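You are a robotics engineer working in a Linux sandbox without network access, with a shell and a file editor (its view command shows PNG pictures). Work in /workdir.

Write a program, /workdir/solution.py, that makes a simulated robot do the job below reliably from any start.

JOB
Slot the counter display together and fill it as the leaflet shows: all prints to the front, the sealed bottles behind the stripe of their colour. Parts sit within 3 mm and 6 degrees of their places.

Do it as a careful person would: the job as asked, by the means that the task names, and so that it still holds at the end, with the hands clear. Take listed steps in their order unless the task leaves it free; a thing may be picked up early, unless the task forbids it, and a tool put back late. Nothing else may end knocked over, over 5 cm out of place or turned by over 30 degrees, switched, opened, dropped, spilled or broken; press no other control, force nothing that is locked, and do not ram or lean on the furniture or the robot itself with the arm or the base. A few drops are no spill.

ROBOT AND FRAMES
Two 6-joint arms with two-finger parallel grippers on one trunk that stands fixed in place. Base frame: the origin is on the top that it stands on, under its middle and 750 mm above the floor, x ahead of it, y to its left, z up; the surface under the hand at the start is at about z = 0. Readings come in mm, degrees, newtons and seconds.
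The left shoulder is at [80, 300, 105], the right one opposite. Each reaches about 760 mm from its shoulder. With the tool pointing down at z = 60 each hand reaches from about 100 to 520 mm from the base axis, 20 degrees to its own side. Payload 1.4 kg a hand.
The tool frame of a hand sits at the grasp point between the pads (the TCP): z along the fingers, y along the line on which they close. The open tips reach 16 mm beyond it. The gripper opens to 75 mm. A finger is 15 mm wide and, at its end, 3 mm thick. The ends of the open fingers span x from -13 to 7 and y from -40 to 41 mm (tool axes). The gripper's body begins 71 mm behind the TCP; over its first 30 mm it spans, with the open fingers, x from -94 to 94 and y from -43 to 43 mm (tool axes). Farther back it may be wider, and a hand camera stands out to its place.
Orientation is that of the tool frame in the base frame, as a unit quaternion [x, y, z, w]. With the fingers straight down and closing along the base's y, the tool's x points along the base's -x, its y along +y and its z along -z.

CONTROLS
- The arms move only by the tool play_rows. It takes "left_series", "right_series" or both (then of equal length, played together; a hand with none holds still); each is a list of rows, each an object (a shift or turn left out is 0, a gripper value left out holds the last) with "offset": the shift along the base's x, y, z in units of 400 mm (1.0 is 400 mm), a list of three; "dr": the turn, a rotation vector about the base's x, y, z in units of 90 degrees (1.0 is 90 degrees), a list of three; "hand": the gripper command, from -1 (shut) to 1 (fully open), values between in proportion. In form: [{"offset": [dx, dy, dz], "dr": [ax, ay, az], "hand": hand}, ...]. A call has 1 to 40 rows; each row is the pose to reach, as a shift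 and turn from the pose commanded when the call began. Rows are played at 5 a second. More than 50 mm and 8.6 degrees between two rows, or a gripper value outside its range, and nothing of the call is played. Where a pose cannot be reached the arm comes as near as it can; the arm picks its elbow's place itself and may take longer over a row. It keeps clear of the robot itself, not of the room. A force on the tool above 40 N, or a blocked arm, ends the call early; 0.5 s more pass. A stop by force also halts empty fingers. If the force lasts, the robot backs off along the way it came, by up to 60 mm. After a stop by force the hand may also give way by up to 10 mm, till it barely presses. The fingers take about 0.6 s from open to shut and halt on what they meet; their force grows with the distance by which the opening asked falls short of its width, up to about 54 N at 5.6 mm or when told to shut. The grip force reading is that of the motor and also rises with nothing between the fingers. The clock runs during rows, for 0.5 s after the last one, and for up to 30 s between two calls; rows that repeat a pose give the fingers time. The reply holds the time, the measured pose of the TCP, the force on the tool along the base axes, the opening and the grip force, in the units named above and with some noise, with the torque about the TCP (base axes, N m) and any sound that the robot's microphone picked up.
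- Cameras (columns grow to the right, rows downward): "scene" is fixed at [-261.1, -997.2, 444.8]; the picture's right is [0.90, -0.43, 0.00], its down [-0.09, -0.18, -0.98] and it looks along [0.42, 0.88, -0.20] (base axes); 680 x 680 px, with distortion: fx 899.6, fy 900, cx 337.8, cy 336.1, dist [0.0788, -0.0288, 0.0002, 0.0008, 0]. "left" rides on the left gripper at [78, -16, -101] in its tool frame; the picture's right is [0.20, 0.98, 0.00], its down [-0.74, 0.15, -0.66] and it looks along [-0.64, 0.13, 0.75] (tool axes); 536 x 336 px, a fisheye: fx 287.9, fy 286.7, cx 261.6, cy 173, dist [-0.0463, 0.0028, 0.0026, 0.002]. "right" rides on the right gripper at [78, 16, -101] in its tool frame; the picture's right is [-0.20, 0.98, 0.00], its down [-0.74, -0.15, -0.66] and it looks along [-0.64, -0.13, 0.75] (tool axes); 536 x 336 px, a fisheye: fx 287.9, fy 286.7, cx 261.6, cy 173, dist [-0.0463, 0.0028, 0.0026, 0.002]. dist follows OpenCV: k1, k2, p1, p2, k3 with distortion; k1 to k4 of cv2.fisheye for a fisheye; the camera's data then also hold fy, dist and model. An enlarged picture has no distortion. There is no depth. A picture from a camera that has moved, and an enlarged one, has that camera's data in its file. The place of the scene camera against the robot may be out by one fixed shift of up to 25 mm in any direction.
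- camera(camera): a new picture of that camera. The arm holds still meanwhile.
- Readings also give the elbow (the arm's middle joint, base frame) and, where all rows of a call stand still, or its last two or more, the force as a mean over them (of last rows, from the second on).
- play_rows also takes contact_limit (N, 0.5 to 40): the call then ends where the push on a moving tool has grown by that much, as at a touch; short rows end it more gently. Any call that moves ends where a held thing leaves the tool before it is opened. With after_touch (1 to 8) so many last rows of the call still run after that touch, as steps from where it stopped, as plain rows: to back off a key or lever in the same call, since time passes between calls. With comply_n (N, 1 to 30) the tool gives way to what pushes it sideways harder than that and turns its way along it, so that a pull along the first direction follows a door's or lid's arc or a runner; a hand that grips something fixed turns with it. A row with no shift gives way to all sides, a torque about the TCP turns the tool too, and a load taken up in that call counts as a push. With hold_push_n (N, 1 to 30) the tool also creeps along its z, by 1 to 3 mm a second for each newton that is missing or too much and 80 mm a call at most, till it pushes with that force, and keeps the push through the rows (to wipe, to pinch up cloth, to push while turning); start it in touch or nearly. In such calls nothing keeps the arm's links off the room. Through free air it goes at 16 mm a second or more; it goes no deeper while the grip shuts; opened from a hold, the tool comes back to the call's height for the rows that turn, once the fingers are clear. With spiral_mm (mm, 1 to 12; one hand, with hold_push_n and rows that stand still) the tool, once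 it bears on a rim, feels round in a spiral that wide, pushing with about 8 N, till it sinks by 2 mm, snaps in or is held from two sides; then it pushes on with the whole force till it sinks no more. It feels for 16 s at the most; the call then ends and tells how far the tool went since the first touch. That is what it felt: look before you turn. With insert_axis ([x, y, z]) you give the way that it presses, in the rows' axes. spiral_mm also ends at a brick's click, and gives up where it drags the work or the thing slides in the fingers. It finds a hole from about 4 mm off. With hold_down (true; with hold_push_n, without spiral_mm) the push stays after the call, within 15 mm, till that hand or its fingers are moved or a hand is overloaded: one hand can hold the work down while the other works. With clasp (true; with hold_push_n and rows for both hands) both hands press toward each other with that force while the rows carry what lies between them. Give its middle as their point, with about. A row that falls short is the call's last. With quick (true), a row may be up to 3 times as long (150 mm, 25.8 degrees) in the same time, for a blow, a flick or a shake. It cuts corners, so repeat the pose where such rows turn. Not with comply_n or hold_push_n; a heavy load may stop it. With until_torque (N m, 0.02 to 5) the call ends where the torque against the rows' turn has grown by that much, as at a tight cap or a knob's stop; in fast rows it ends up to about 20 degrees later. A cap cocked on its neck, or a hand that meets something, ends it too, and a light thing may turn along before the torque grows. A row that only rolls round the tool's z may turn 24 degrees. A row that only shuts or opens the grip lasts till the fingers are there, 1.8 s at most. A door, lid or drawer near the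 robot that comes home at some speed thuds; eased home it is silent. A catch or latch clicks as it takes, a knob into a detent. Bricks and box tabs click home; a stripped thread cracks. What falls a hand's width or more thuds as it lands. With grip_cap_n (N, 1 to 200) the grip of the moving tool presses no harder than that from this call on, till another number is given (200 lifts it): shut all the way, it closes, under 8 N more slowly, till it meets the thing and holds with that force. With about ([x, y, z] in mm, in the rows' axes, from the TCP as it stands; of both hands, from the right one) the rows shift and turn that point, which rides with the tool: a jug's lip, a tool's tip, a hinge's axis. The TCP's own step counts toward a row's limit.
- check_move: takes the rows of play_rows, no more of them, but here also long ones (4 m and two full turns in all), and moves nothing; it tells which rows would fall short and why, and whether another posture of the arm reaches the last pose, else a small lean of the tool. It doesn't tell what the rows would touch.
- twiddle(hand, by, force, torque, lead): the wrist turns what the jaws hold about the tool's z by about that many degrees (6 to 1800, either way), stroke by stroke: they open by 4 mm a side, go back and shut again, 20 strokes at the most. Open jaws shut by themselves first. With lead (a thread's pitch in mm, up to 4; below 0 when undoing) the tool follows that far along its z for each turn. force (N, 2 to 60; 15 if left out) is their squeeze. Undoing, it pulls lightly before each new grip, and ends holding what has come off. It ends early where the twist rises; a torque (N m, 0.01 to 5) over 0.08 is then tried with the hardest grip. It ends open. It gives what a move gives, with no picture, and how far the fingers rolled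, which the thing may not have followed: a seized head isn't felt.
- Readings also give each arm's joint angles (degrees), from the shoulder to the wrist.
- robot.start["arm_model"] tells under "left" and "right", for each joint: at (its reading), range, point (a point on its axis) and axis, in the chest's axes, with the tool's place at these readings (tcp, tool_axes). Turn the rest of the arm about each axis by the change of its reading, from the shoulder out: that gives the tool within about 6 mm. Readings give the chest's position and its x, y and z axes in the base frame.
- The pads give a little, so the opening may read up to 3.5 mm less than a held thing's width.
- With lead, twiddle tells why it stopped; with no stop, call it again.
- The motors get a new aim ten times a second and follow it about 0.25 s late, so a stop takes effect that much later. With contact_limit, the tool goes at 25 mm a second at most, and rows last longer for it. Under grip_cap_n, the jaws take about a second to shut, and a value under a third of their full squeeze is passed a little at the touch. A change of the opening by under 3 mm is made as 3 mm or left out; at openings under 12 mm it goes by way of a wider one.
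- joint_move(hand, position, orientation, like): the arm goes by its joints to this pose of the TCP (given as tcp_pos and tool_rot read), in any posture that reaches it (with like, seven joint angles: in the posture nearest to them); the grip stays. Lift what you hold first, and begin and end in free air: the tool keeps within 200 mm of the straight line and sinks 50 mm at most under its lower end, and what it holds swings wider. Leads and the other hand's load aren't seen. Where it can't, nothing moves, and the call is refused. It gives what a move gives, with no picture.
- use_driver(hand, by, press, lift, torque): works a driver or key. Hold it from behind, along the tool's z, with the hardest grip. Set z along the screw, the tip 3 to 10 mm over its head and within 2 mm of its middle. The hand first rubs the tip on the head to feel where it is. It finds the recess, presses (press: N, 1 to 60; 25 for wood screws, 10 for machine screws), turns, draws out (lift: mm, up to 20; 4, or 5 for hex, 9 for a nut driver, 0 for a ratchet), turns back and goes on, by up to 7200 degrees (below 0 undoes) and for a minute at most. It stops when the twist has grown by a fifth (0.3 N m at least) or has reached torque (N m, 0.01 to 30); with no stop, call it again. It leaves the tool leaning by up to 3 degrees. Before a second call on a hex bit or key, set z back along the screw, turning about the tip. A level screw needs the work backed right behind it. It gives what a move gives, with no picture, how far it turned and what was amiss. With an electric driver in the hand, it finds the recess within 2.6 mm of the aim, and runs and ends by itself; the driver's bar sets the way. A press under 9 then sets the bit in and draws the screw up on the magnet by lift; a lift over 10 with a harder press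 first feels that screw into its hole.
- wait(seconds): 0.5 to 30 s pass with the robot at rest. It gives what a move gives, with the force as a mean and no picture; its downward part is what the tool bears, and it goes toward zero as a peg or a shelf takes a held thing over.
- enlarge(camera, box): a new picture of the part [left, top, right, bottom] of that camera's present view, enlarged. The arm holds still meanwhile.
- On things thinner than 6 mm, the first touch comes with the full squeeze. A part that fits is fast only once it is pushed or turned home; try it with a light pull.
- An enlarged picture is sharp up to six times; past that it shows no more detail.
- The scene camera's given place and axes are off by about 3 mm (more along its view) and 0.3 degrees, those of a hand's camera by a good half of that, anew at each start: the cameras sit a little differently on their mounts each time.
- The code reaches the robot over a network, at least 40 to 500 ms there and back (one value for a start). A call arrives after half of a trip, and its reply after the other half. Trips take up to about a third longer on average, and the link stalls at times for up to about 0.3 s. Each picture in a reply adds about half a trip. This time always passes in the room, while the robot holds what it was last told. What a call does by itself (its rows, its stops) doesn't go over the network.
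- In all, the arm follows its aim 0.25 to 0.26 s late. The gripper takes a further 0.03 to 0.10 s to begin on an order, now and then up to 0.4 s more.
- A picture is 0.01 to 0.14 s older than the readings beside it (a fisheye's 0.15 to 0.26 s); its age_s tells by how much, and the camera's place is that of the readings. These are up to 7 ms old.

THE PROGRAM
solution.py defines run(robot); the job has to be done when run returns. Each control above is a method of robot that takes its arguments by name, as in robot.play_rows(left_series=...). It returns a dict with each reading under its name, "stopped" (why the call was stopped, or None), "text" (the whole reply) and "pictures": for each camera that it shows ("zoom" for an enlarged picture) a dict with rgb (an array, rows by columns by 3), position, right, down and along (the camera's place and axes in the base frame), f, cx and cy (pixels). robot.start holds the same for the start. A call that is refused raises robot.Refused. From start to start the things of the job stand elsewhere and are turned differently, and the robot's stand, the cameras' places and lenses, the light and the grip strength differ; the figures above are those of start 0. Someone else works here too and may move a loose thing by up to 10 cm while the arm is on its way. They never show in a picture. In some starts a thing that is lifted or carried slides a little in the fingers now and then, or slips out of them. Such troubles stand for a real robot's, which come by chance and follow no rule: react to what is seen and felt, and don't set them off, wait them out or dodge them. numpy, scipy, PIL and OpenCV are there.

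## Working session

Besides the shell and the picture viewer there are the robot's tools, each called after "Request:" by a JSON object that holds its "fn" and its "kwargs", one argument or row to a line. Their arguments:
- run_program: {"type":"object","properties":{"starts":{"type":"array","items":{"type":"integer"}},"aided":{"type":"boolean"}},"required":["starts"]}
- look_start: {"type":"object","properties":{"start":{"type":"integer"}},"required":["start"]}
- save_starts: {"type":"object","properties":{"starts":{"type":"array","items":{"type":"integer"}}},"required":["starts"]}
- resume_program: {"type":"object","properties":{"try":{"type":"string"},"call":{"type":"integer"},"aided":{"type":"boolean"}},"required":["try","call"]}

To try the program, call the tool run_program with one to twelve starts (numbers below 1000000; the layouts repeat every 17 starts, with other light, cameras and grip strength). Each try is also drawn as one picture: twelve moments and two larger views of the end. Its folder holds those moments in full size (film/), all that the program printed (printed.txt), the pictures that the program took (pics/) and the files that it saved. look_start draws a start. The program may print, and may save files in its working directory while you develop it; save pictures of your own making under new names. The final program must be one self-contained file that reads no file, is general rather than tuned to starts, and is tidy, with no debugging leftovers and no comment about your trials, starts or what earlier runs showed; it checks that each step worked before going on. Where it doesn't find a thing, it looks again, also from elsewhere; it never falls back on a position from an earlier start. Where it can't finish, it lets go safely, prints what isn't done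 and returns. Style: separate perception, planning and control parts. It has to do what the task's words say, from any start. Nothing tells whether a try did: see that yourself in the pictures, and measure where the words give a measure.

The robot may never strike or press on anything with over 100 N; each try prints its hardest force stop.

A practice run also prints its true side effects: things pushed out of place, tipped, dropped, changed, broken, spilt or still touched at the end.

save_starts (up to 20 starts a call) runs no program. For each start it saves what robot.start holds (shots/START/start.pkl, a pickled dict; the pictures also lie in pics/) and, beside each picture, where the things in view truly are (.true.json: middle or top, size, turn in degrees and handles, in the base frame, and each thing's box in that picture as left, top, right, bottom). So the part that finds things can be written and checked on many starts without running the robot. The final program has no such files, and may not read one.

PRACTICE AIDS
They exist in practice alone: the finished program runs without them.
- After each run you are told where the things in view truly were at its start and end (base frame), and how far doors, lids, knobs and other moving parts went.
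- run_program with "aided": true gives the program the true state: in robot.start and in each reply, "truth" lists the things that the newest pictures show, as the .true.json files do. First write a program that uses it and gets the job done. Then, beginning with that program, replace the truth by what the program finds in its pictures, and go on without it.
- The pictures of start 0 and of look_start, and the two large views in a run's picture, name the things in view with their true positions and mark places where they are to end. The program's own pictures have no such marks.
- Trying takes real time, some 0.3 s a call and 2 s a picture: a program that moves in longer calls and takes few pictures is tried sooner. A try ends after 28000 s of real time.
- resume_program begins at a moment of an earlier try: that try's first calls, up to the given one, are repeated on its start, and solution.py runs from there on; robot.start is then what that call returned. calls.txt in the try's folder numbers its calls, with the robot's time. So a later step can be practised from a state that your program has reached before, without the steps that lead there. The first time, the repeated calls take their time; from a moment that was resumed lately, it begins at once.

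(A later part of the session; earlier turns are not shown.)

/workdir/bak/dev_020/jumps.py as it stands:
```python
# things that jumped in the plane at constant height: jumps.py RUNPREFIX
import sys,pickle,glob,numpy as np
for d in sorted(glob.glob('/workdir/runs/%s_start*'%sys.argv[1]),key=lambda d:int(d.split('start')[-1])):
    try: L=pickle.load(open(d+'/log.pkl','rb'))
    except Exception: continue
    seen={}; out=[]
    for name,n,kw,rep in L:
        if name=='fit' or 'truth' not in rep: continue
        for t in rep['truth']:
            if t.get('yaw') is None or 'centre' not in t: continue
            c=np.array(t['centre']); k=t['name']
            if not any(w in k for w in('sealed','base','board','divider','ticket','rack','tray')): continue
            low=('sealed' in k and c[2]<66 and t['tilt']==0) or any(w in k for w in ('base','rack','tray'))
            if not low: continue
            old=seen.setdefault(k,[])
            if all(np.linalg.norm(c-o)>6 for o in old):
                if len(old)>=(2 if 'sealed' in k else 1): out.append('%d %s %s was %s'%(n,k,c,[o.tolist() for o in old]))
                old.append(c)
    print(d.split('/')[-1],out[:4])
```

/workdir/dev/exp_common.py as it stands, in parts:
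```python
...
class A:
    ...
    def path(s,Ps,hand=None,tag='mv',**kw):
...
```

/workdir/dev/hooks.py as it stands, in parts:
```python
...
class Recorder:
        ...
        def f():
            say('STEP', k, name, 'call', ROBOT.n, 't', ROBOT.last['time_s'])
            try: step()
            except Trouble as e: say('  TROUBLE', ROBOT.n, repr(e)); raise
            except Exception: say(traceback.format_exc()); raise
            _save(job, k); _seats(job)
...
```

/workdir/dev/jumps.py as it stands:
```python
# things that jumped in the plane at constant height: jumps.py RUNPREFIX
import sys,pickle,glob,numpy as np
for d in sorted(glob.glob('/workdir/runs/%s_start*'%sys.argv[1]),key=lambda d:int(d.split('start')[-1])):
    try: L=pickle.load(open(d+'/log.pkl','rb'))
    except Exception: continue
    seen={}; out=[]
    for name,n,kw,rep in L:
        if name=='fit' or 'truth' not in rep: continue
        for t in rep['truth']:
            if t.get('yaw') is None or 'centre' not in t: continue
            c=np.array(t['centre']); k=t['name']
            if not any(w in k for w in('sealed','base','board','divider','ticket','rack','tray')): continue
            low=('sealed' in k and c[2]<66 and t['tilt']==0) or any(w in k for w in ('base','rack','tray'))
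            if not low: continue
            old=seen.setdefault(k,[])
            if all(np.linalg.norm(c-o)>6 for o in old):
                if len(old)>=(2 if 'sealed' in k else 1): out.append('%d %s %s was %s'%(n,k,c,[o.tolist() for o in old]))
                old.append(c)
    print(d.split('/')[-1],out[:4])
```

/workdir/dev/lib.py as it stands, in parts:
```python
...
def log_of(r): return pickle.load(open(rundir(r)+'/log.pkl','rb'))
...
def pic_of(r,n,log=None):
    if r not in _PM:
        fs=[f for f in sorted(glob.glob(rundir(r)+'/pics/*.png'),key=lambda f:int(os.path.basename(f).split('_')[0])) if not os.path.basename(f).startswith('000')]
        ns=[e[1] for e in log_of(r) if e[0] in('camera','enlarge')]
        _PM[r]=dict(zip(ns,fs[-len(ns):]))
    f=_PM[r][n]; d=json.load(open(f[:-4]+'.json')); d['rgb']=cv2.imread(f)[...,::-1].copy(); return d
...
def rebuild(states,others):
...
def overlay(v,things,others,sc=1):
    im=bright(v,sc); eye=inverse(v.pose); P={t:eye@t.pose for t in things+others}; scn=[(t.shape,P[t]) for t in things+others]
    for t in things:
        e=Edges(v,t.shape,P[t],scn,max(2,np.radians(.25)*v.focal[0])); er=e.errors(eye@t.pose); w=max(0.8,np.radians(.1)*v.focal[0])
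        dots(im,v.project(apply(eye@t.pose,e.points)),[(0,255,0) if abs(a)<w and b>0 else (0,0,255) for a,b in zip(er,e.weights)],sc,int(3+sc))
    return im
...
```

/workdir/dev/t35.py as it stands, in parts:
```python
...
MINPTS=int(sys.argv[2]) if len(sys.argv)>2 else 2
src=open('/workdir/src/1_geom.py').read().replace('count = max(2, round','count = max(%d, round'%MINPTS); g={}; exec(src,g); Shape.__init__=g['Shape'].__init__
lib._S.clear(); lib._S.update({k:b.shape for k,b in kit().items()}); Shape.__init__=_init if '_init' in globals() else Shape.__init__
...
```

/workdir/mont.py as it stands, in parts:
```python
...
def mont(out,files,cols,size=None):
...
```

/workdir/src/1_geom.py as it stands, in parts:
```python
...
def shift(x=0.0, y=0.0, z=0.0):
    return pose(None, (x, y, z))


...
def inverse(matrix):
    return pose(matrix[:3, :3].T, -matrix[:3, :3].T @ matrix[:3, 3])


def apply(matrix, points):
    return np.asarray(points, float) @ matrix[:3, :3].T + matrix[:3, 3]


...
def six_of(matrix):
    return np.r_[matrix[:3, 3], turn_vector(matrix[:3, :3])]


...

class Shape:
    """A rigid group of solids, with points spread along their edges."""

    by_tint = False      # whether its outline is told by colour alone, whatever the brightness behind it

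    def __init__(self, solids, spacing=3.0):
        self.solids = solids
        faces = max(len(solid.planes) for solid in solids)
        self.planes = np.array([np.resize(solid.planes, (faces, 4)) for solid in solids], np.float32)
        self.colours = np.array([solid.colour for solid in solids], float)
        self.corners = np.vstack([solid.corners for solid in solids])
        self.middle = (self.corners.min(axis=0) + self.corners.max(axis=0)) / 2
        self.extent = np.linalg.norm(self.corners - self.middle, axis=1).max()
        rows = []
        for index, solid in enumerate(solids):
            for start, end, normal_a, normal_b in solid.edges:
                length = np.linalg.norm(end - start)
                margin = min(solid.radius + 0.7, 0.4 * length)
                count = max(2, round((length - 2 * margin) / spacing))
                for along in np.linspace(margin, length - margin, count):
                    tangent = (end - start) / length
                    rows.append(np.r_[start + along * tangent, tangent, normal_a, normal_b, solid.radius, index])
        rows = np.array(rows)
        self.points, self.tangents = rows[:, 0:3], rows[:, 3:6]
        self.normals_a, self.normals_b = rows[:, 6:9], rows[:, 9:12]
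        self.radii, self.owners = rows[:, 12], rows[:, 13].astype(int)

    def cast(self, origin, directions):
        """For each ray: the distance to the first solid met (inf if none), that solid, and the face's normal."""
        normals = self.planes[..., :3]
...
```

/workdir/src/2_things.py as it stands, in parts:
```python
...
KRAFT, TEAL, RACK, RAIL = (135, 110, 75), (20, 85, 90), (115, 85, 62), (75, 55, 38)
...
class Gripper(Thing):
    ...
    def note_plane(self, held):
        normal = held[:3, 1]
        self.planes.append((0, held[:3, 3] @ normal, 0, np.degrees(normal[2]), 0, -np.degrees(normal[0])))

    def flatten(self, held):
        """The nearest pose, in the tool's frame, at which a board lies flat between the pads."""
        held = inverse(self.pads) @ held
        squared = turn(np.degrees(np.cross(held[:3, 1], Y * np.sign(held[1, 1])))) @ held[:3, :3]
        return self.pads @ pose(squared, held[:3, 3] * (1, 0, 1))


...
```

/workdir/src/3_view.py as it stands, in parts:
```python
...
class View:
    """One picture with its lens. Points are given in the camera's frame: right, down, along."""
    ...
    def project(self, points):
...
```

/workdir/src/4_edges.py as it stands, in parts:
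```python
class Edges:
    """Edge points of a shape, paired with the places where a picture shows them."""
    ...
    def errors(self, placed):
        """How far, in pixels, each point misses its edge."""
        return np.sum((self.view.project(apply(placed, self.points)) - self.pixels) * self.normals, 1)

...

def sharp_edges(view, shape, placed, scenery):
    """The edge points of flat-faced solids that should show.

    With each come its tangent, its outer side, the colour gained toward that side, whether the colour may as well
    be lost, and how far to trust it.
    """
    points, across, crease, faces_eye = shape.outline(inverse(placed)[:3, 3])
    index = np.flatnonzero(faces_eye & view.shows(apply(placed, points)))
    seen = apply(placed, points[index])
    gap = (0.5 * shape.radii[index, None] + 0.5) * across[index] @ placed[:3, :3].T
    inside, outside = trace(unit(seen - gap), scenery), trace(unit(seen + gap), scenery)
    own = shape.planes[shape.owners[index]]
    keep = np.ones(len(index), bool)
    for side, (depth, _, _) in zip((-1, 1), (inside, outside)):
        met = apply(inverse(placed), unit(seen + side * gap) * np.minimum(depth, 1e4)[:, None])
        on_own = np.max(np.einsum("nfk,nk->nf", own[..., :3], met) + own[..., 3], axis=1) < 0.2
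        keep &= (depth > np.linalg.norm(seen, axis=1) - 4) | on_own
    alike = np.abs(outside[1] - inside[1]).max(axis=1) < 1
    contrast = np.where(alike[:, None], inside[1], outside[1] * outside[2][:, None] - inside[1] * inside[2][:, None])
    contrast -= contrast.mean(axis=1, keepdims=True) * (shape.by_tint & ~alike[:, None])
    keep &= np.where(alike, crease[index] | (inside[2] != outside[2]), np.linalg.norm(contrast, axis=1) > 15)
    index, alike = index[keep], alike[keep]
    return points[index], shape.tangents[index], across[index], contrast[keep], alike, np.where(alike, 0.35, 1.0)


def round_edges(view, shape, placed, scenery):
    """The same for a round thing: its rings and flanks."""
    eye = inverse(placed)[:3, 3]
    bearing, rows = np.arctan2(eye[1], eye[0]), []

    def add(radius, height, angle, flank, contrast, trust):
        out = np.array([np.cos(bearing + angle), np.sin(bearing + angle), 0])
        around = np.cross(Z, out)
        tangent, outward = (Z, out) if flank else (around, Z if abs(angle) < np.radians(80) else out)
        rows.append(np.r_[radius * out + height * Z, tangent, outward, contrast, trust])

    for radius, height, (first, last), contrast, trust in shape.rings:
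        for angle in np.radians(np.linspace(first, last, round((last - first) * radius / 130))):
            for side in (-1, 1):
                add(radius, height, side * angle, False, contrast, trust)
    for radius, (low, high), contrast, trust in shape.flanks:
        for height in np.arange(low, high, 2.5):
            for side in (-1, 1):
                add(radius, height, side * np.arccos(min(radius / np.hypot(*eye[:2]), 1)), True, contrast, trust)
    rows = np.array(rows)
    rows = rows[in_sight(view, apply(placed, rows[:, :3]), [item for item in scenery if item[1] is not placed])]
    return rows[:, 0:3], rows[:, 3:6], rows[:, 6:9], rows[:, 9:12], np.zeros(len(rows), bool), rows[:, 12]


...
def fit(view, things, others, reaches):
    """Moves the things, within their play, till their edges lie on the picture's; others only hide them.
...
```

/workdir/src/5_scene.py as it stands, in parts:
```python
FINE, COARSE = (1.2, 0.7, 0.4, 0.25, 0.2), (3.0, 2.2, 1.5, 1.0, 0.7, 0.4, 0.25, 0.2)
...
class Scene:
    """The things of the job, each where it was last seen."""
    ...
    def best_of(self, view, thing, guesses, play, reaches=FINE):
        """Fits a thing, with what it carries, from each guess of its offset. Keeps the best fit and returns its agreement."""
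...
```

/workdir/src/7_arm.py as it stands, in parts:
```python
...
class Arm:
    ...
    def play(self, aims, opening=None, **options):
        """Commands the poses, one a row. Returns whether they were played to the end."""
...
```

```bash
cd /workdir/dev; cat > t50.py <<'E'
# base fits: does a multi-start find better ones than the logged?
from t31 import *
import time
t0=time.time(); N=0
for d in sorted(glob.glob('/workdir/runs/%s_start*'%sys.argv[1]),key=lambda d:int(d.split('start')[-1])):
    r=os.path.basename(d)
    if not os.path.exists(d+'/log.pkl') or r[9:] not in sys.argv[2].split(','): continue
    L=log_of(r); out=[]; qs=[]
    for e in L:
        if e[0]!='fit' or e[2]['before'][0]['name']!='base' or e[1]<32: continue
        qs.append(e[3])
        if e[3]>.62 or (r=='025_start1' and e[1]>163): continue
        v=View(pic_of(r,e[1])); v.pose=e[2]['camera']; res=[]
        for by in (0*X,3*X,-3*X,3*Y,-3*Y):
            T,O=rebuild(e[2]['before'],e[2]['others']); T[0].home=T[0].offset=T[0].offset@shift(*by)
            for t in T[1:]: t.offset=t.home
            res.append((fit(v,T,O,e[2]['reaches']),T[0].pose))
        q,P=max(res,key=lambda a:a[0]); dd=six_of(inverse(e[2]['after'][0]['pose'])@P); N+=1
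        if q>e[3]+.06 and np.linalg.norm(dd[:3])>1: out.append('%d:%.2f>%.2f/%.2f(%.0f %.0f %.0f)'%(e[1],e[3],q,res[0][0],*dd[:3]))
    print(r,'n',len(qs),'pct',np.percentile(qs,[5,25,50,75]),len(out),' '.join(out[:14]),flush=True)
print(N,time.time()-t0)
E
export OMP_NUM_THREADS=1; python3 t50.py 025 1,13,14,15,16,28 > /tmp/a & python3 t50.py 025 17,24,25,27,29 > /tmp/b; wait; cat /tmp/a /tmp/b
```

```text
Still running in the background as job /tmp/bash_jobs.1000/41b4ef3987c6 (pid 6441).
```

```bash
cat /tmp/a /tmp/b
```

```text
025_start1 n 117 pct [0.46 0.5  0.52 0.64] 0 
025_start13 n 127 pct [0.53 0.66 0.72 0.78] 1 469:0.53>0.77/0.56(-0 -3 0)
025_start14 n 133 pct [0.52 0.66 0.74 0.79] 0 
025_start15 n 136 pct [0.57 0.63 0.75 0.82] 0 
025_start16 n 143 pct [0.59 0.68 0.74 0.8 ] 0 
025_start28 n 179 pct [0.39 0.53 0.66 0.76] 17 140:0.49>0.81/0.49(-3 -0 -1) 144:0.47>0.63/0.47(-3 -0 -1) 146:0.41>0.61/0.41(-4 -0 -1) 149:0.39>0.62/0.38(-4 -0 -1) 151:0.38>0.62/0.38(-4 -0 -1) 155:0.38>0.61/0.39(-4 -0 -1) 157:0.29>0.39/0.28(-2 0 0) 160:0.41>0.64/0.36(-4 0 -0) 163:0.38>0.63/0.37(-4 0 -1) 166:0.38>0.62/0.38(-4 -0 -1) 169:0.40>0.64/0.40(-4 0 -1) 173:0.38>0.61/0.38(-4 0 -1) 175:0.26>0.33/0.26(-4 1 3) 178:0.39>0.62/0.39(-4 0 -0)
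172 814.6156325340271
025_start17 n 129 pct [0.56 0.67 0.74 0.8 ] 0 
025_start24 n 119 pct [0.6  0.7  0.77 0.83] 0 
025_start25 n 144 pct [0.5  0.61 0.72 0.81] 3 166:0.36>0.69/0.36(-3 -0 -1) 314:0.45>0.61/0.56(-1 -0 1) 316:0.41>0.59/0.55(-1 -0 1)
025_start27 n 121 pct [0.59 0.66 0.75 0.82] 1 282:0.52>0.65/0.64(-1 -1 2)
025_start29 n 165 pct [0.44 0.6  0.69 0.76] 0 
129 524.3158946037292
```

```bash
cd /workdir/dev; cat > var/anch.py <<'E'
STAY=(0.7,0.25,0.7,0.3,0.4,0.3); SLID=(1.5,0.25,5,0.3,1.0,0.3); MARGIN=0.06; GUESS=(0,-3,-6,3); NEED=0.4
def follow_board(self, view, board, reaches):
    hand = board.carrier
    wide = np.array([1,2,1,2,1,2]) if len(hand.planes) < 3 else 1
    if board.play[0]==4: board.anchor=board.offset
    start = hand.flatten(board.anchor)
    stayed = self.best_of(view, board, [start], np.array(STAY)*wide, reaches); offset=board.offset
    slid = self.best_of(view, board, [start@shift(z=z) for z in GUESS], np.array(SLID)*wide, reaches) if stayed<.85 else 0
    if slid > max(stayed+MARGIN,NEED): board.anchor=board.offset
    else: board.offset=offset
    if max(stayed,slid) > 0.6 and reaches is FINE: hand.note_plane(board.offset)
Scene.follow_board=follow_board
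E
cat > var/dense.py <<'E'
import inspect
_s=open('/workdir/src/1_geom.py').read(); _s=_s[_s.index('class Shape'):]
_s=_s.replace("count = max(2, round","count = max(6 if spacing==2 and solid.colour in (TEAL,KRAFT) or len(solids)==1 else 2, round")
_s=_s.replace("        rows = np.array(rows)\n","""        rows = np.array(rows)
        for side in (-1, 1):
            beside = rows[:, 0:3] + 0.02 * side * (rows[:, 6:9] - rows[:, 9:12])
            within = (np.einsum("sfk,nk->nsf", self.planes[..., :3], beside) + self.planes[..., 3]).max(axis=2) < 0
            same = np.all(self.colours[rows[:, 13].astype(int), None] == self.colours, axis=2)
            rows = rows[~np.any(within & same, axis=1) | (rows[:, 12] > 0)]
""")
exec(_s)
E
cat > var/crease.py <<'E'
_s=open('/workdir/src/4_edges.py').read(); _s=_s[_s.index('def sharp_edges'):_s.index('def round_edges')]
_s=_s.replace("np.where(alike, 0.35, 1.0)","np.where(alike, np.where((inside[2] != outside[2])[keep] & (shape.radii[index]==0),0.7,0.35), 1.0)")
exec(_s)
E
export OMP_NUM_THREADS=1; python3 t49.py 025 anch > /tmp/a & python3 t49.py 025 anch+dense > /tmp/b; wait; cat /tmp/a /tmp/b
```

```text
anch t 199 1:ld:6 1:lsd:4 13:ld:8 13:lsd:9 13:rsd:12 13:pt:4 14:lsd:5 14:rsd:5 15:lsd:4 15:rsd:5 16:lsd:5 16:rsd:6 17:lsd:3 17:rsd:6 25:lsd:6 25:rsd:4 27:lsd:4 27:rsd:9 28:ld:5 28:lsd:5 29:lsd:9 29:rsd:5
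    sb mean [-0.24  0.19 -0.06] rms [0.67 0.44 0.6 ] over 2.2: 0 of 109
    ld mean [-0.06 -0.07 -0.22] rms [0.4  0.44 1.66] over 2.2: 5 of 69
    sd mean [-0.12  0.    0.52] rms [0.97 0.32 2.82] over 2.2: 70 of 206
    fb mean [-0.32 -0.1   0.48] rms [0.43 0.54 0.86] over 2.2: 0 of 62
    pt mean [ 0.1  -0.47 -0.37] rms [0.29 0.98 0.63] over 2.2: 4 of 49
    all mean [-0.14 -0.03  0.2 ] rms [0.73 0.49 1.98] over 2.2: 79 of 495
anch+dense t 183 1:lsd:3 13:lsd:6 13:rsd:9 13:pt:4 14:lsd:9 14:rsd:5 15:rsd:5 16:lsd:5 16:rsd:7 17:rsd:6 25:lsd:3 25:rsd:3 27:lsd:12 27:rsd:9 28:ld:5 28:lsd:5 29:lsd:6 29:rsd:14
    sb mean [ 0.04  0.2  -0.05] rms [0.67 0.46 0.73] over 2.2: 0 of 109
    ld mean [-0.09 -0.05  0.22] rms [0.4  0.45 1.17] over 2.2: 2 of 69
    sd mean [ 0.02 -0.01 -0.08] rms [0.99 0.33 3.11] over 2.2: 54 of 206
    fb mean [-0.3  -0.35  0.28] rms [0.41 0.68 0.83] over 2.2: 0 of 62
    pt mean [ 0.   -0.5   0.19] rms [0.3  1.   1.06] over 2.2: 3 of 49
    all mean [-0.03 -0.06  0.04] rms [0.75 0.53 2.13] over 2.2: 59 of 495
```

```bash
cd /workdir/dev; cat > var/verb.py <<'E'
_bo=Scene.best_of; IMS=[]
def best_of(sc,view,part,guesses,play,reaches):
    q=_bo(sc,view,part,guesses,play,reaches)
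    if 'short' in part.name and view.model is None:
        print('   %d %.2f'%(len(guesses),q),six_of(inverse(guesses[0])@part.offset).round(1),end='\n' if len(guesses)>1 else '')
    return q
Scene.best_of=best_of
E
export OMP_NUM_THREADS=1; python3 t49.py 025 anch+dense+verb 13,27 all | grep -v "side\|long\|front\|ticket" | cut -c1-220
```

```text
   1 0.37 [ 0. -0.  0.  0.  0.  0.]   4 0.31 [ 0.2 -0.1 -6.1 -0.   0.1  0. ]
   1 0.36 [ 0.1 -0.   0.   0.   0.   0. ]   4 0.46 [ 0.3 -0.   5.4  0.   0.1  0. ]
   1 0.32 [ 0.1  0.   0.1 -0.   0.   0. ]   4 0.58 [ 0.3  0.   1.1  0.  -0.1 -0. ]
   1 0.55 [ 0.1  0.   0.  -0.  -0.  -0. ]   4 0.59 [ 0.3  0.  -0.2 -0.  -0.1 -0. ]
   1 0.84 [ 0.1 -0.   0.  -0.1 -0.   0. ]   4 0.86 [ 0.4 -0.  -0.2 -0.1 -0.1 -0. ]
   1 0.73 [ 0.2 -0.   0.  -0.1 -0.1  0. ]   4 0.75 [ 0.3 -0.  -0.2 -0.1 -0.1 -0. ]
   1 0.37 [ 0.1 -0.   0.  -0.  -0.   0. ]   4 0.51 [ 0.1 -0.  -5.5 -0.1  0.  -0. ]
   1 0.25 [ 0.  0.  0. -0.  0. -0.]   4 0.51 [ 0.2  0.   5.3 -0.  -0.1 -0. ]
   1 0.49 [ 0.1  0.   0.  -0.  -0.  -0. ]   4 0.49 [-0.1 -0.   0.5 -0.  -0.2  0. ]
13 left short divider (-0.4 0.1 -5.4) (-1.3 -0.3 -6.3) (-0.8 0.1 -0.6) (0.1 0.1 0.6) (-0.0 0.4 -0.2) (-0.7 0.3 0.5) (-0.5 -0.3 0.4) (0.3 -0.3 -4.5) (0.5 0.2 -0.4) (-0.0 0.3 -0.4)
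   1 0.27 [ 0.2 -0.   0.1  0.   0.1  0. ]   4 0.60 [0.4 0.  5.6 0.1 0.1 0. ]
   1 0.54 [0.2 0.  0.1 0.1 0.  0. ]   4 0.64 [ 0.  -0.   2.2  0.   0.1  0. ]
   1 0.49 [ 0. -0. -0.  0. -0.  0.]   4 0.51 [ 0.1 -0.  -0.1  0.  -0.   0. ]
   1 0.37 [ 0. -0. -0.  0. -0.  0.]   4 0.59 [-0.2 -0.1 -7.3 -0.  -0.2  0.1]
   1 0.63 [-0.  -0.1 -0.  -0.  -0.   0.1]   4 0.61 [-0.1 -0.1  0.1 -0.  -0.   0.1]
   1 0.66 [ 0.1 -0.1 -0.  -0.  -0.   0.1]   4 0.66 [-0.  -0.1  0.1 -0.  -0.1  0.1]
   1 0.32 [ 0.1 -0.  -0.   0.  -0.   0. ]   4 0.52 [ 0.2 -0.  -5.1 -0.   0.1 -0. ]
   1 0.38 [ 0. -0.  0.  0.  0.  0.]   4 0.53 [ 0.3  0.   4.7 -0.  -0.1  0. ]
   1 0.53 [-0.  0. -0.  0. -0. -0.]   4 0.53 [-0.1 -0.   0.3  0.  -0.1  0. ]
13 right short divider (-1.0 0.3 0.8) (-0.5 0.0 6.7) (-0.1 -0.1 8.6) (-1.0 -0.2 8.3) (-0.6 0.0 0.6) (-0.4 -0.4 0.8) (-1.2 -0.4 1.1) (-0.2 -0.2 -4.1) (-0.3 0.1 0.3) (0.1 0.2 0.2)
   1 0.39 [ 0.1 -0.   0.1  0.   0.   0. ]   4 0.59 [ 0.1 -0.1 -7.3 -0.  -0.   0.1]
   1 0.30 [0.1 0.  0.1 0.1 0.  0. ]   4 0.62 [ 0.4  0.   2.1  0.   0.2 -0. ]
   1 0.51 [ 0.2  0.1  0.2  0.   0.1 -0. ]   4 0.65 [ 0.2  0.   1.2 -0.   0.1 -0. ]
   1 0.43 [-0.  0.  0. -0.  0. -0.]   4 0.80 [ 0.1 -0.   7.  -0.1 -0.  -0. ]
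   1 0.81 [-0.1  0.   0.  -0.1  0.  -0. ]   4 0.81 [-0.2 -0.   0.1 -0.1  0.1 -0. ]
   1 0.77 [-0.  -0.   0.  -0.1 -0.  -0. ]   4 0.78 [-0.3 -0.   0.6 -0.1 -0.2  0. ]
   1 0.69 [-0.  -0.   0.  -0.1 -0.  -0. ]   4 0.69 [-0.3 -0.1  0.5 -0.1 -0.1  0. ]
   1 0.72 [-0.  -0.   0.  -0.1 -0.  -0. ]   4 0.72 [-0.3 -0.   0.5 -0.1 -0.1  0. ]
   1 0.43 [-0.   0.   0.1 -0.   0.  -0. ]   4 0.43 [-0.3 -0.   0.6 -0.  -0.1  0. ]
   1 0.44 [ 0.   0.   0.1 -0.   0.  -0. ]   4 0.44 [-0.3 -0.   0.7  0.  -0.1  0. ]
27 left short divider (-0.2 0.5 -3.7) (-0.9 -0.2 -11.7) (-0.2 0.3 -8.8) (0.7 -0.2 -7.7) (1.1 0.8 -1.6) (0.3 0.3 -0.9) (0.6 0.4 -1.3) (0.5 0.4 -1.5) (0.8 0.3 -1.3) (1.0 0.4 -1.0) (1.2 0.4 -1.5)
   1 0.57 [ 0.1 -0.1 -0.1  0.1  0.   0.1]   4 0.51 [ 0.3 -0.1 -1.9  0.1  0.1  0.1]
   1 0.40 [ 0.1 -0.1  0.   0.1  0.   0.1]   4 0.45 [ 0.3 -0.1 -4.8  0.1  0.1  0.1]
   1 0.28 [ 0.1 -0.1  0.   0.1  0.   0.1]   4 0.47 [ 0.3 -0.1 -5.4  0.   0.1  0.1]
   1 0.43 [ 0.  -0.1 -0.1  0.  -0.   0.1]   4 0.62 [ 0.1 -0.  -1.6  0.1  0.1  0. ]
   1 0.46 [ 0.1 -0.   0.1  0.   0.1  0. ]   4 0.47 [-0.5  0.1 -1.7  0.   0.1 -0.1]
   1 0.49 [ 0.1 -0.1  0.   0.   0.   0. ]   4 0.59 [-0.   0.1 -2.6  0.2  0.4 -0.1]
   1 0.62 [-0.1  0.1  0.   0.2  0.1 -0.1]   4 0.62 [-0.3  0.1  0.2  0.2  0.4 -0.1]
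   1 0.35 [ 0. -0.  0.  0.  0.  0.]   4 0.36 [ 0.1 -0.   0.6  0.   0.1  0. ]
   1 0.38 [ 0. -0.  0.  0.  0.  0.]   4 0.35 [ 0.1 -0.   0.7  0.   0.1  0. ]
27 right short divider (1.2 0.3 8.2) (0.6 -0.4 8.6) (0.5 -0.1 8.2) (0.4 -0.3 3.2) (0.5 -0.1 1.0) (1.1 0.1 1.2) (1.4 0.1 -0.6) (1.5 0.6 -1.5) (0.6 0.4 -1.1) (0.5 0.3 -1.3)
anch+dense+verb t 34 13:lsd:6 13:rsd:9 13:pt:4 27:lsd:12 27:rsd:9
    sb mean [ 0.1   0.25 -0.08] rms [0.47 0.46 0.65] over 2.2: 0 of 18
    ld mean [-0.06 -0.01  0.43] rms [0.4  0.31 1.08] over 2.2: 0 of 11
    sd mean [ 0.15  0.08 -0.21] rms [0.74 0.31 4.39] over 2.2: 12 of 37
    fb mean [-0.18 -0.5   0.28] rms [0.37 0.89 1.28] over 2.2: 0 of 10
    pt mean [ 0.01 -1.17  0.77] rms [0.35 1.78 1.66] over 2.2: 3 of 13
    all mean [ 0.06 -0.14  0.09] rms [0.57 0.8  2.97] over 2.2: 15 of 89
```

```bash
cd /workdir/dev; cat > var/show.py <<'E'
_bo=Scene.best_of; IMS=[]; WANT=[int(a) for a in os.environ['N'].split(',')]; CNT=[0]
def best_of(sc,view,part,guesses,play,reaches):
    q=_bo(sc,view,part,guesses,play,reaches)
    if 'short' in part.name and view.model is None:
        CNT[0]+=len(guesses)==1
        if CNT[0] in WANT:
            import __main__
            im=overlay(view,[part],__main__.O,2); c=(view.project(apply(inverse(view.pose)@part.pose,(-43,0,20)))*2).astype(int)
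            im=cv2.copyMakeBorder(im,400,400,400,400,0)[c[1]+400-300:c[1]+400+350,c[0]+400-130:c[0]+400+130].copy(); cv2.putText(im,'%d %.2f'%(CNT[0],q),(5,18),0,.6,(0,255,255),2)
            IMS.append(im); mont('/workdir/v/a.png',IMS,len(IMS),260)
    return q
Scene.best_of=best_of
E
export OMP_NUM_THREADS=1; N=1,7,10 python3 t49.py 025 anch+dense+show 13 | tail -1
```

```text
    all mean [-0.17 -0.19  0.74] rms [0.51 0.94 2.6 ] over 2.2: 9 of 47
```

View /workdir/v/a.png

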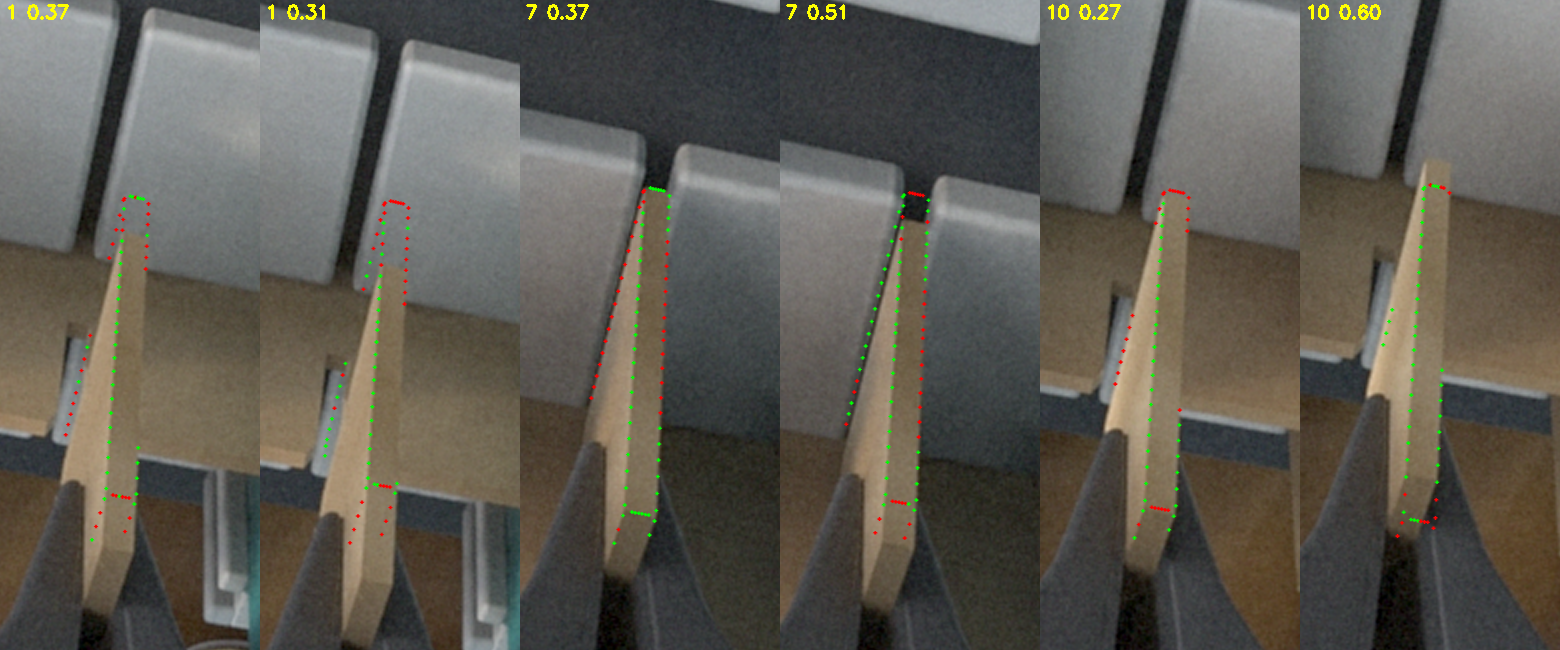

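```bash
cd /workdir/dev; cat > var/soft.py <<'E'
def tally(self, placed, within):
    return np.sum(self.weights*self.trust*np.exp(-0.5*(self.errors(placed)/(1.5*within))**2)), np.sum(self.trust ** 2)
Edges.tally=tally
E
export OMP_NUM_THREADS=1; python3 t49.py 025 anch+dense+soft > /tmp/a & python3 t49.py 025 anch+dense+soft+crease > /tmp/b; wait; cat /tmp/a /tmp/b
```

```text
anch+dense+soft t 178 13:lsd:14 13:rsd:4 13:pt:4 14:rsd:4 16:lsd:5 16:rsd:7 17:rsd:6 25:rsd:3 27:lsd:11 27:rsd:9 28:lsb:4 28:rsb:3 28:lsd:6 29:lsd:3 29:rsd:11
    sb mean [-0.09  0.12  0.36] rms [0.69 0.43 1.03] over 2.2: 4 of 109
    ld mean [-0.13 -0.02  0.29] rms [0.42 0.51 0.82] over 2.2: 0 of 69
    sd mean [-0.15 -0.08 -0.03] rms [1.16 0.37 3.09] over 2.2: 52 of 206
    fb mean [-0.3  -0.31  0.15] rms [0.42 0.55 0.72] over 2.2: 0 of 62
    pt mean [-0.04 -0.46  0.27] rms [0.31 1.   1.  ] over 2.2: 3 of 49
    all mean [-0.14 -0.09  0.16] rms [0.85 0.52 2.11] over 2.2: 59 of 495
anch+dense+soft+crease t 165 13:pt:4 16:lsd:5 17:rsd:5 27:lsd:7 27:rsd:4 28:lsb:3 28:lsd:5 29:lsd:3 29:rsd:5
    sb mean [-0.28  0.14  0.21] rms [0.68 0.42 0.69] over 2.2: 1 of 109
    ld mean [-0.12  0.04  0.62] rms [0.38 0.4  0.89] over 2.2: 0 of 69
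    sd mean [-0.17 -0.02  0.27] rms [0.92 0.32 1.77] over 2.2: 35 of 206
    fb mean [-0.28 -0.18  0.09] rms [0.41 0.62 0.69] over 2.2: 0 of 62
    pt mean [ 0.04 -0.47 -0.02] rms [0.29 0.98 0.94] over 2.2: 3 of 49
    all mean [-0.18 -0.04  0.26] rms [0.71 0.5  1.29] over 2.2: 39 of 495
```

```bash
cd /workdir/dev; export OMP_NUM_THREADS=1; python3 t49.py 025 anch+dense+soft+crease+verb 16,17 all > /tmp/a & python3 t49.py 025 anch+dense+soft+crease+verb 27,29 all > /tmp/b; wait; cat /tmp/a /tmp/b | python3 -c "
import sys,re
rows=[]
for l in sys.stdin:
    if l.startswith('   1 '):
        m=re.findall(r'[-0-9.]+',l); rows.append('%s/%s@%s'%(m[1],m[9],m[12]) if len(m)>9 else m[1])
    elif 'short divider' in l:
        z=re.findall(r' ([-0-9.]+)\)',l); print(l[:9],' '.join('%s[%s]'%a for a in zip(rows,z[1:]))); rows=[]
"
```

```text
16 left s 0.70/0.70@1.[0.7] 0.70/0.69@1.[0.8] 0.79/0.79@1.1[0.2] 0.77/0.77@0.7[0.5] 0.78/0.78@1.[0.2] 0.82/0.82@1.[0.4] 0.68/0.68@0.3[0.1] 0.43/0.52@-5.3[-5.0] 0.24/0.24@1.7[-5.0] 0.25/0.36@5.3[-5.0]
16 right  0.60/0.60@-0.1[0.5] 0.63/0.63@0.4[0.5] 0.56/0.56@0.3[0.0] 0.62/0.62@0.3[0.5] 0.74/0.74@0.4[0.4] 0.63/0.63@0.5[-0.1] 0.43/0.47@-6.[0.7] 0.53/0.55@0.3[-0.1] 0.52/0.53@0.8[-0.9]
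17 left s 0.50/0.70@0.8[0.7] 0.71/0.71@0.4[-0.1] 0.65/0.65@0.[0.8] 0.76/0.76@0.[-0.1] 0.85/0.85@-0.[0.6] 0.66/0.66@0.2[0.8] 0.66/0.67@0.2[0.3] 0.39/0.40@-0.3[0.6] 0.59/0.59@0.2[-0.1] 0.52/0.52@0.4[0.3] 0.54/0.54@0.1[0.3]
17 right  0.53/0.54@0.2[0.2] 0.53/0.53@0.1[0.2] 0.52/0.54@0.6[-0.4] 0.64/0.65@0.1[0.1] 0.59/0.61@-4.2[-0.0] 0.75/0.76@0.2[-0.3] 0.60/0.61@0.5[0.6] 0.43/0.43@0.1[0.1] 0.37/0.46@-5.5[-5.4] 0.27/0.32@4.7[-5.1] 0.28/0.31@2.[-5.2]
27 left s 0.32/0.47@4.1[-0.0] 0.33/0.41@-7.5[-6.8] 0.50/0.51@1.1[-6.8] 0.32/0.78@7.2[-0.5] 0.80/0.81@-0.[0.2] 0.76/0.76@-0.1[-0.2] 0.67/0.67@-0.2[-0.5] 0.69/0.68@0.4[-0.2] 0.51/0.51@0.2[0.0] 0.46/0.46@0.3[-0.4]
27 right  0.47/0.47@-0.2[4.2] 0.41/0.41@-0.2[3.7] 0.55/0.57@-3.9[4.1] 0.55/0.66@-3.5[-0.0] 0.54/0.56@3.2[0.1] 0.54/0.55@-0.5[0.9] 0.56/0.57@-0.2[-0.0] 0.40/0.41@-0.3[0.4] 0.42/0.43@-0.3[0.2]
29 left s 0.39/0.39@0.9[3.3] 0.37/0.37@0.6[2.3] 0.36/0.36@0.6[2.5] 0.36/0.47@-2.2[0.2] 0.64/0.65@0.3[0.8] 0.64/0.64@0.1[-0.0] 0.61/0.63@-1.[0.5] 0.62/0.62@-0.1[-0.1] 0.39/0.39@0.[0.1] 0.44/0.44@0.[-0.7]
29 right  0.37/0.36@-0.6[5.4] 0.34/0.33@-0.6[5.3] 0.38/0.41@-3.7[4.6] 0.48/0.48@-0.1[5.1] 0.48/0.48@-0.1[5.0] 0.32/0.34@-5.9[4.8] 0.33/0.37@-6.1[5.0] 0.33/0.37@-6.[5.1] 0.46/0.46@-0.4[5.3] 0.46/0.46@-6.[5.3] 0.47/0.56@-6.2[-0.6] 0.57/0.57@-0.3[-0.6] 0.56/0.56@-0.3[-0.7]
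```

```bash
cd /workdir/dev; sed 's/max(6 if spacing==2 and solid.colour in (TEAL,KRAFT) or len(solids)==1 else 2,/max(16 if length<4.1 and (solid.colour in (TEAL,KRAFT) or len(solids)==1) and abs(end[1]-start[1])>1 else 2,/' var/dense.py > var/dense16.py; sed 's/max(16/max(30/' var/dense16.py > var/dense30.py; export OMP_NUM_THREADS=1; python3 t49.py 025 anch+dense16+soft+crease > /tmp/a & python3 t49.py 025 anch+dense30+soft+crease > /tmp/b; wait; cat /tmp/a /tmp/b
```

```text
anch+dense16+soft+crease t 189 13:lsd:6 13:pt:4 14:ld:4 15:rsb:2 24:pt:3 27:rsd:4 28:lsd:5 29:ld:2 29:lsd:3 29:rsd:5
    sb mean [ 0.11  0.19 -0.02] rms [0.84 0.48 0.72] over 2.2: 1 of 109
    ld mean [-0.13 -0.6   0.48] rms [0.42 1.17 1.43] over 2.2: 6 of 69
    sd mean [-0.11 -0.03  0.36] rms [0.9  0.33 1.56] over 2.2: 32 of 206
    fb mean [-0.3  -0.39  0.43] rms [0.42 0.58 0.75] over 2.2: 0 of 62
    pt mean [ 0.09 -0.81 -0.29] rms [0.31 1.26 0.96] over 2.2: 6 of 49
    all mean [-0.07 -0.18  0.24] rms [0.74 0.7  1.25] over 2.2: 45 of 495
anch+dense30+soft+crease t 188 1:ld:4 13:lsb:7 13:lsd:7 13:pt:5 14:lsb:2 14:rsb:2 14:ld:3 15:lsb:3 15:ld:2 27:rsd:5 28:lsd:5 29:lsd:3 29:rsd:5
    sb mean [ 0.05  0.22 -0.1 ] rms [0.85 0.49 1.17] over 2.2: 5 of 109
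    ld mean [-0.13 -0.47  0.63] rms [0.43 0.94 1.42] over 2.2: 8 of 69
    sd mean [-0.12 -0.02  0.26] rms [0.92 0.35 1.64] over 2.2: 31 of 206
    fb mean [-0.32 -0.33  0.63] rms [0.43 0.52 0.93] over 2.2: 0 of 62
    pt mean [ 0.14 -0.92 -0.44] rms [0.35 1.33 0.91] over 2.2: 4 of 49
    all mean [-0.08 -0.16  0.21] rms [0.76 0.66 1.37] over 2.2: 48 of 495
```

```bash
cd /workdir/dev; export OMP_NUM_THREADS=1; N=11,13,15 python3 t49.py 025 anch+dense16+soft+crease+show 29 | tail -1
```

```text
    all mean [ 0.16 -0.14  1.22] rms [0.68 0.56 2.34] over 2.2: 13 of 50
```

View /workdir/v/a.png

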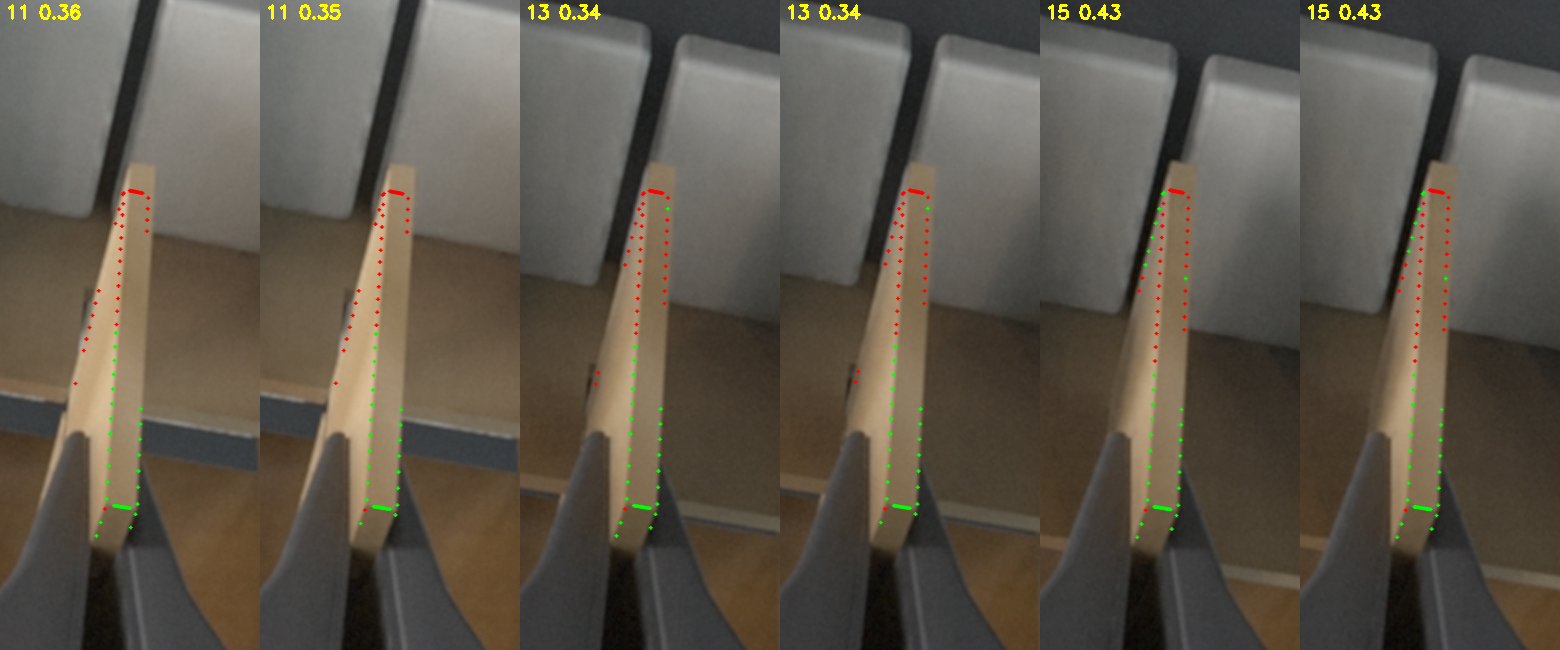

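```bash
cd /workdir/dev; grep "STEP [567]" ../runs/025_start29/trace.txt; python3 ev.py 025_start29 165 230 divider | cut -c1-130 | head -30; python3 jumps.py 025 | cut -c1-220 | head -40
```

```text
STEP 5 fit the left short divider call 116 t 228.4
STEP 6 fit the right short divider call 152 t 284.5
STEP 6 fit the right short divider call 291 t 493.8
STEP 7 fit the front board call 317 t 533.7
165 enla open None | sd1 290,215,92 y0 t5
166 play open 2.0 | sd1 289,216,85 y0 t5
167 play open 2.0 | sd1 291,218,85 y0 t5
169 play open 2.0 | sd1 291,217,72 y0 t5
171 play open 2.0 | sd1 293,217,62 y0 t4; sd2 294,262,37 y0 t0; ld3 295,240,37 y-90 t3
174 play open 2.0 | sd2 294,262,37 y0 t1; ld3 295,240,37 y-90 t4
175 play open 2.0 | sd2 294,262,38 y0 t1
178 play open 2.0 | sd1 292,217,67 y0 t4; sd2 293,262,37 y0 t0; ld3 293,240,37 y-90 t0
179 play open 2.0 | sd1 293,217,68 y0 t4
180 play open 2.0 | sd1 293,218,69 y0 t5
187 play open 2.0 | sd1 295,218,62 y0 t5; sd2 294,262,37 y0 t0; ld3 295,240,37 y-90 t4
188 enla open None | sd2 294,262,37 y0 t1
189 play open 2.0 | sd1 296,217,62 y0 t6; sd2 295,262,38 y0 t1; ld3 295,240,37 y-90 t6
190 play open 2.1 | sd1 297,217,62 y0 t6; sd2 295,262,39 y0 t3; ld3 296,240,37 y-90 t7
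191 enla open None | sd1 298,217,62 y0 t6; ld3 296,240,37 y-90 t8
192 play open 2.1 | sd1 299,217,62 y0 t6; sd2 296,262,41 y0 t5; ld3 297,239,36 y-90 t11
193 play open 2.1 | sd1 300,217,62 y0 t7; sd2 297,262,42 y0 t7; ld3 297,239,36 y-90 t12
194 enla open None | sd1 300,216,62 y0 t7
195 play open 2.0 | sd2 298,262,43 y0 t8; ld3 298,239,36 y-90 t13
198 play open 2.0 | sd2 298,262,43 y0 t9
199 play open 2.0 | sd1 301,216,62 y0 t7; ld3 298,239,36 y-90 t14
201 play open 2.0 | sd2 299,262,44 y0 t9
202 play open 2.0 | sd2 299,261,44 y0 t10
204 play open 2.1 | sd1 304,216,62 y0 t9; sd2 301,261,45 y0 t12; ld3 300,239,36 y-90 t20
206 play open 2.1 | sd1 304,216,63 y0 t7; sd2 300,262,45 y0 t11; ld3 299,239,37 y-90 t16
207 play open 2.0 | sd1 303,216,62 y1 t7; sd2 299,262,44 y0 t10; ld3 298,239,36 y-90 t15
209 play open 2.0 | sd1 303,216,63 y0 t7; sd2 298,261,43 y0 t9; ld3 298,239,36 y-90 t13
210 play open 2.0 | sd1 303,216,62 y0 t7
212 play open 2.0 | sd1 302,216,63 y1 t7
213 play open 2.0 | sd1 302,216,62 y1 t7
025_start1 []
025_start13 []
025_start14 []
025_start15 []
025_start16 []
025_start17 []
025_start24 []
025_start25 []
025_start27 []
025_start28 []
025_start29 []
```

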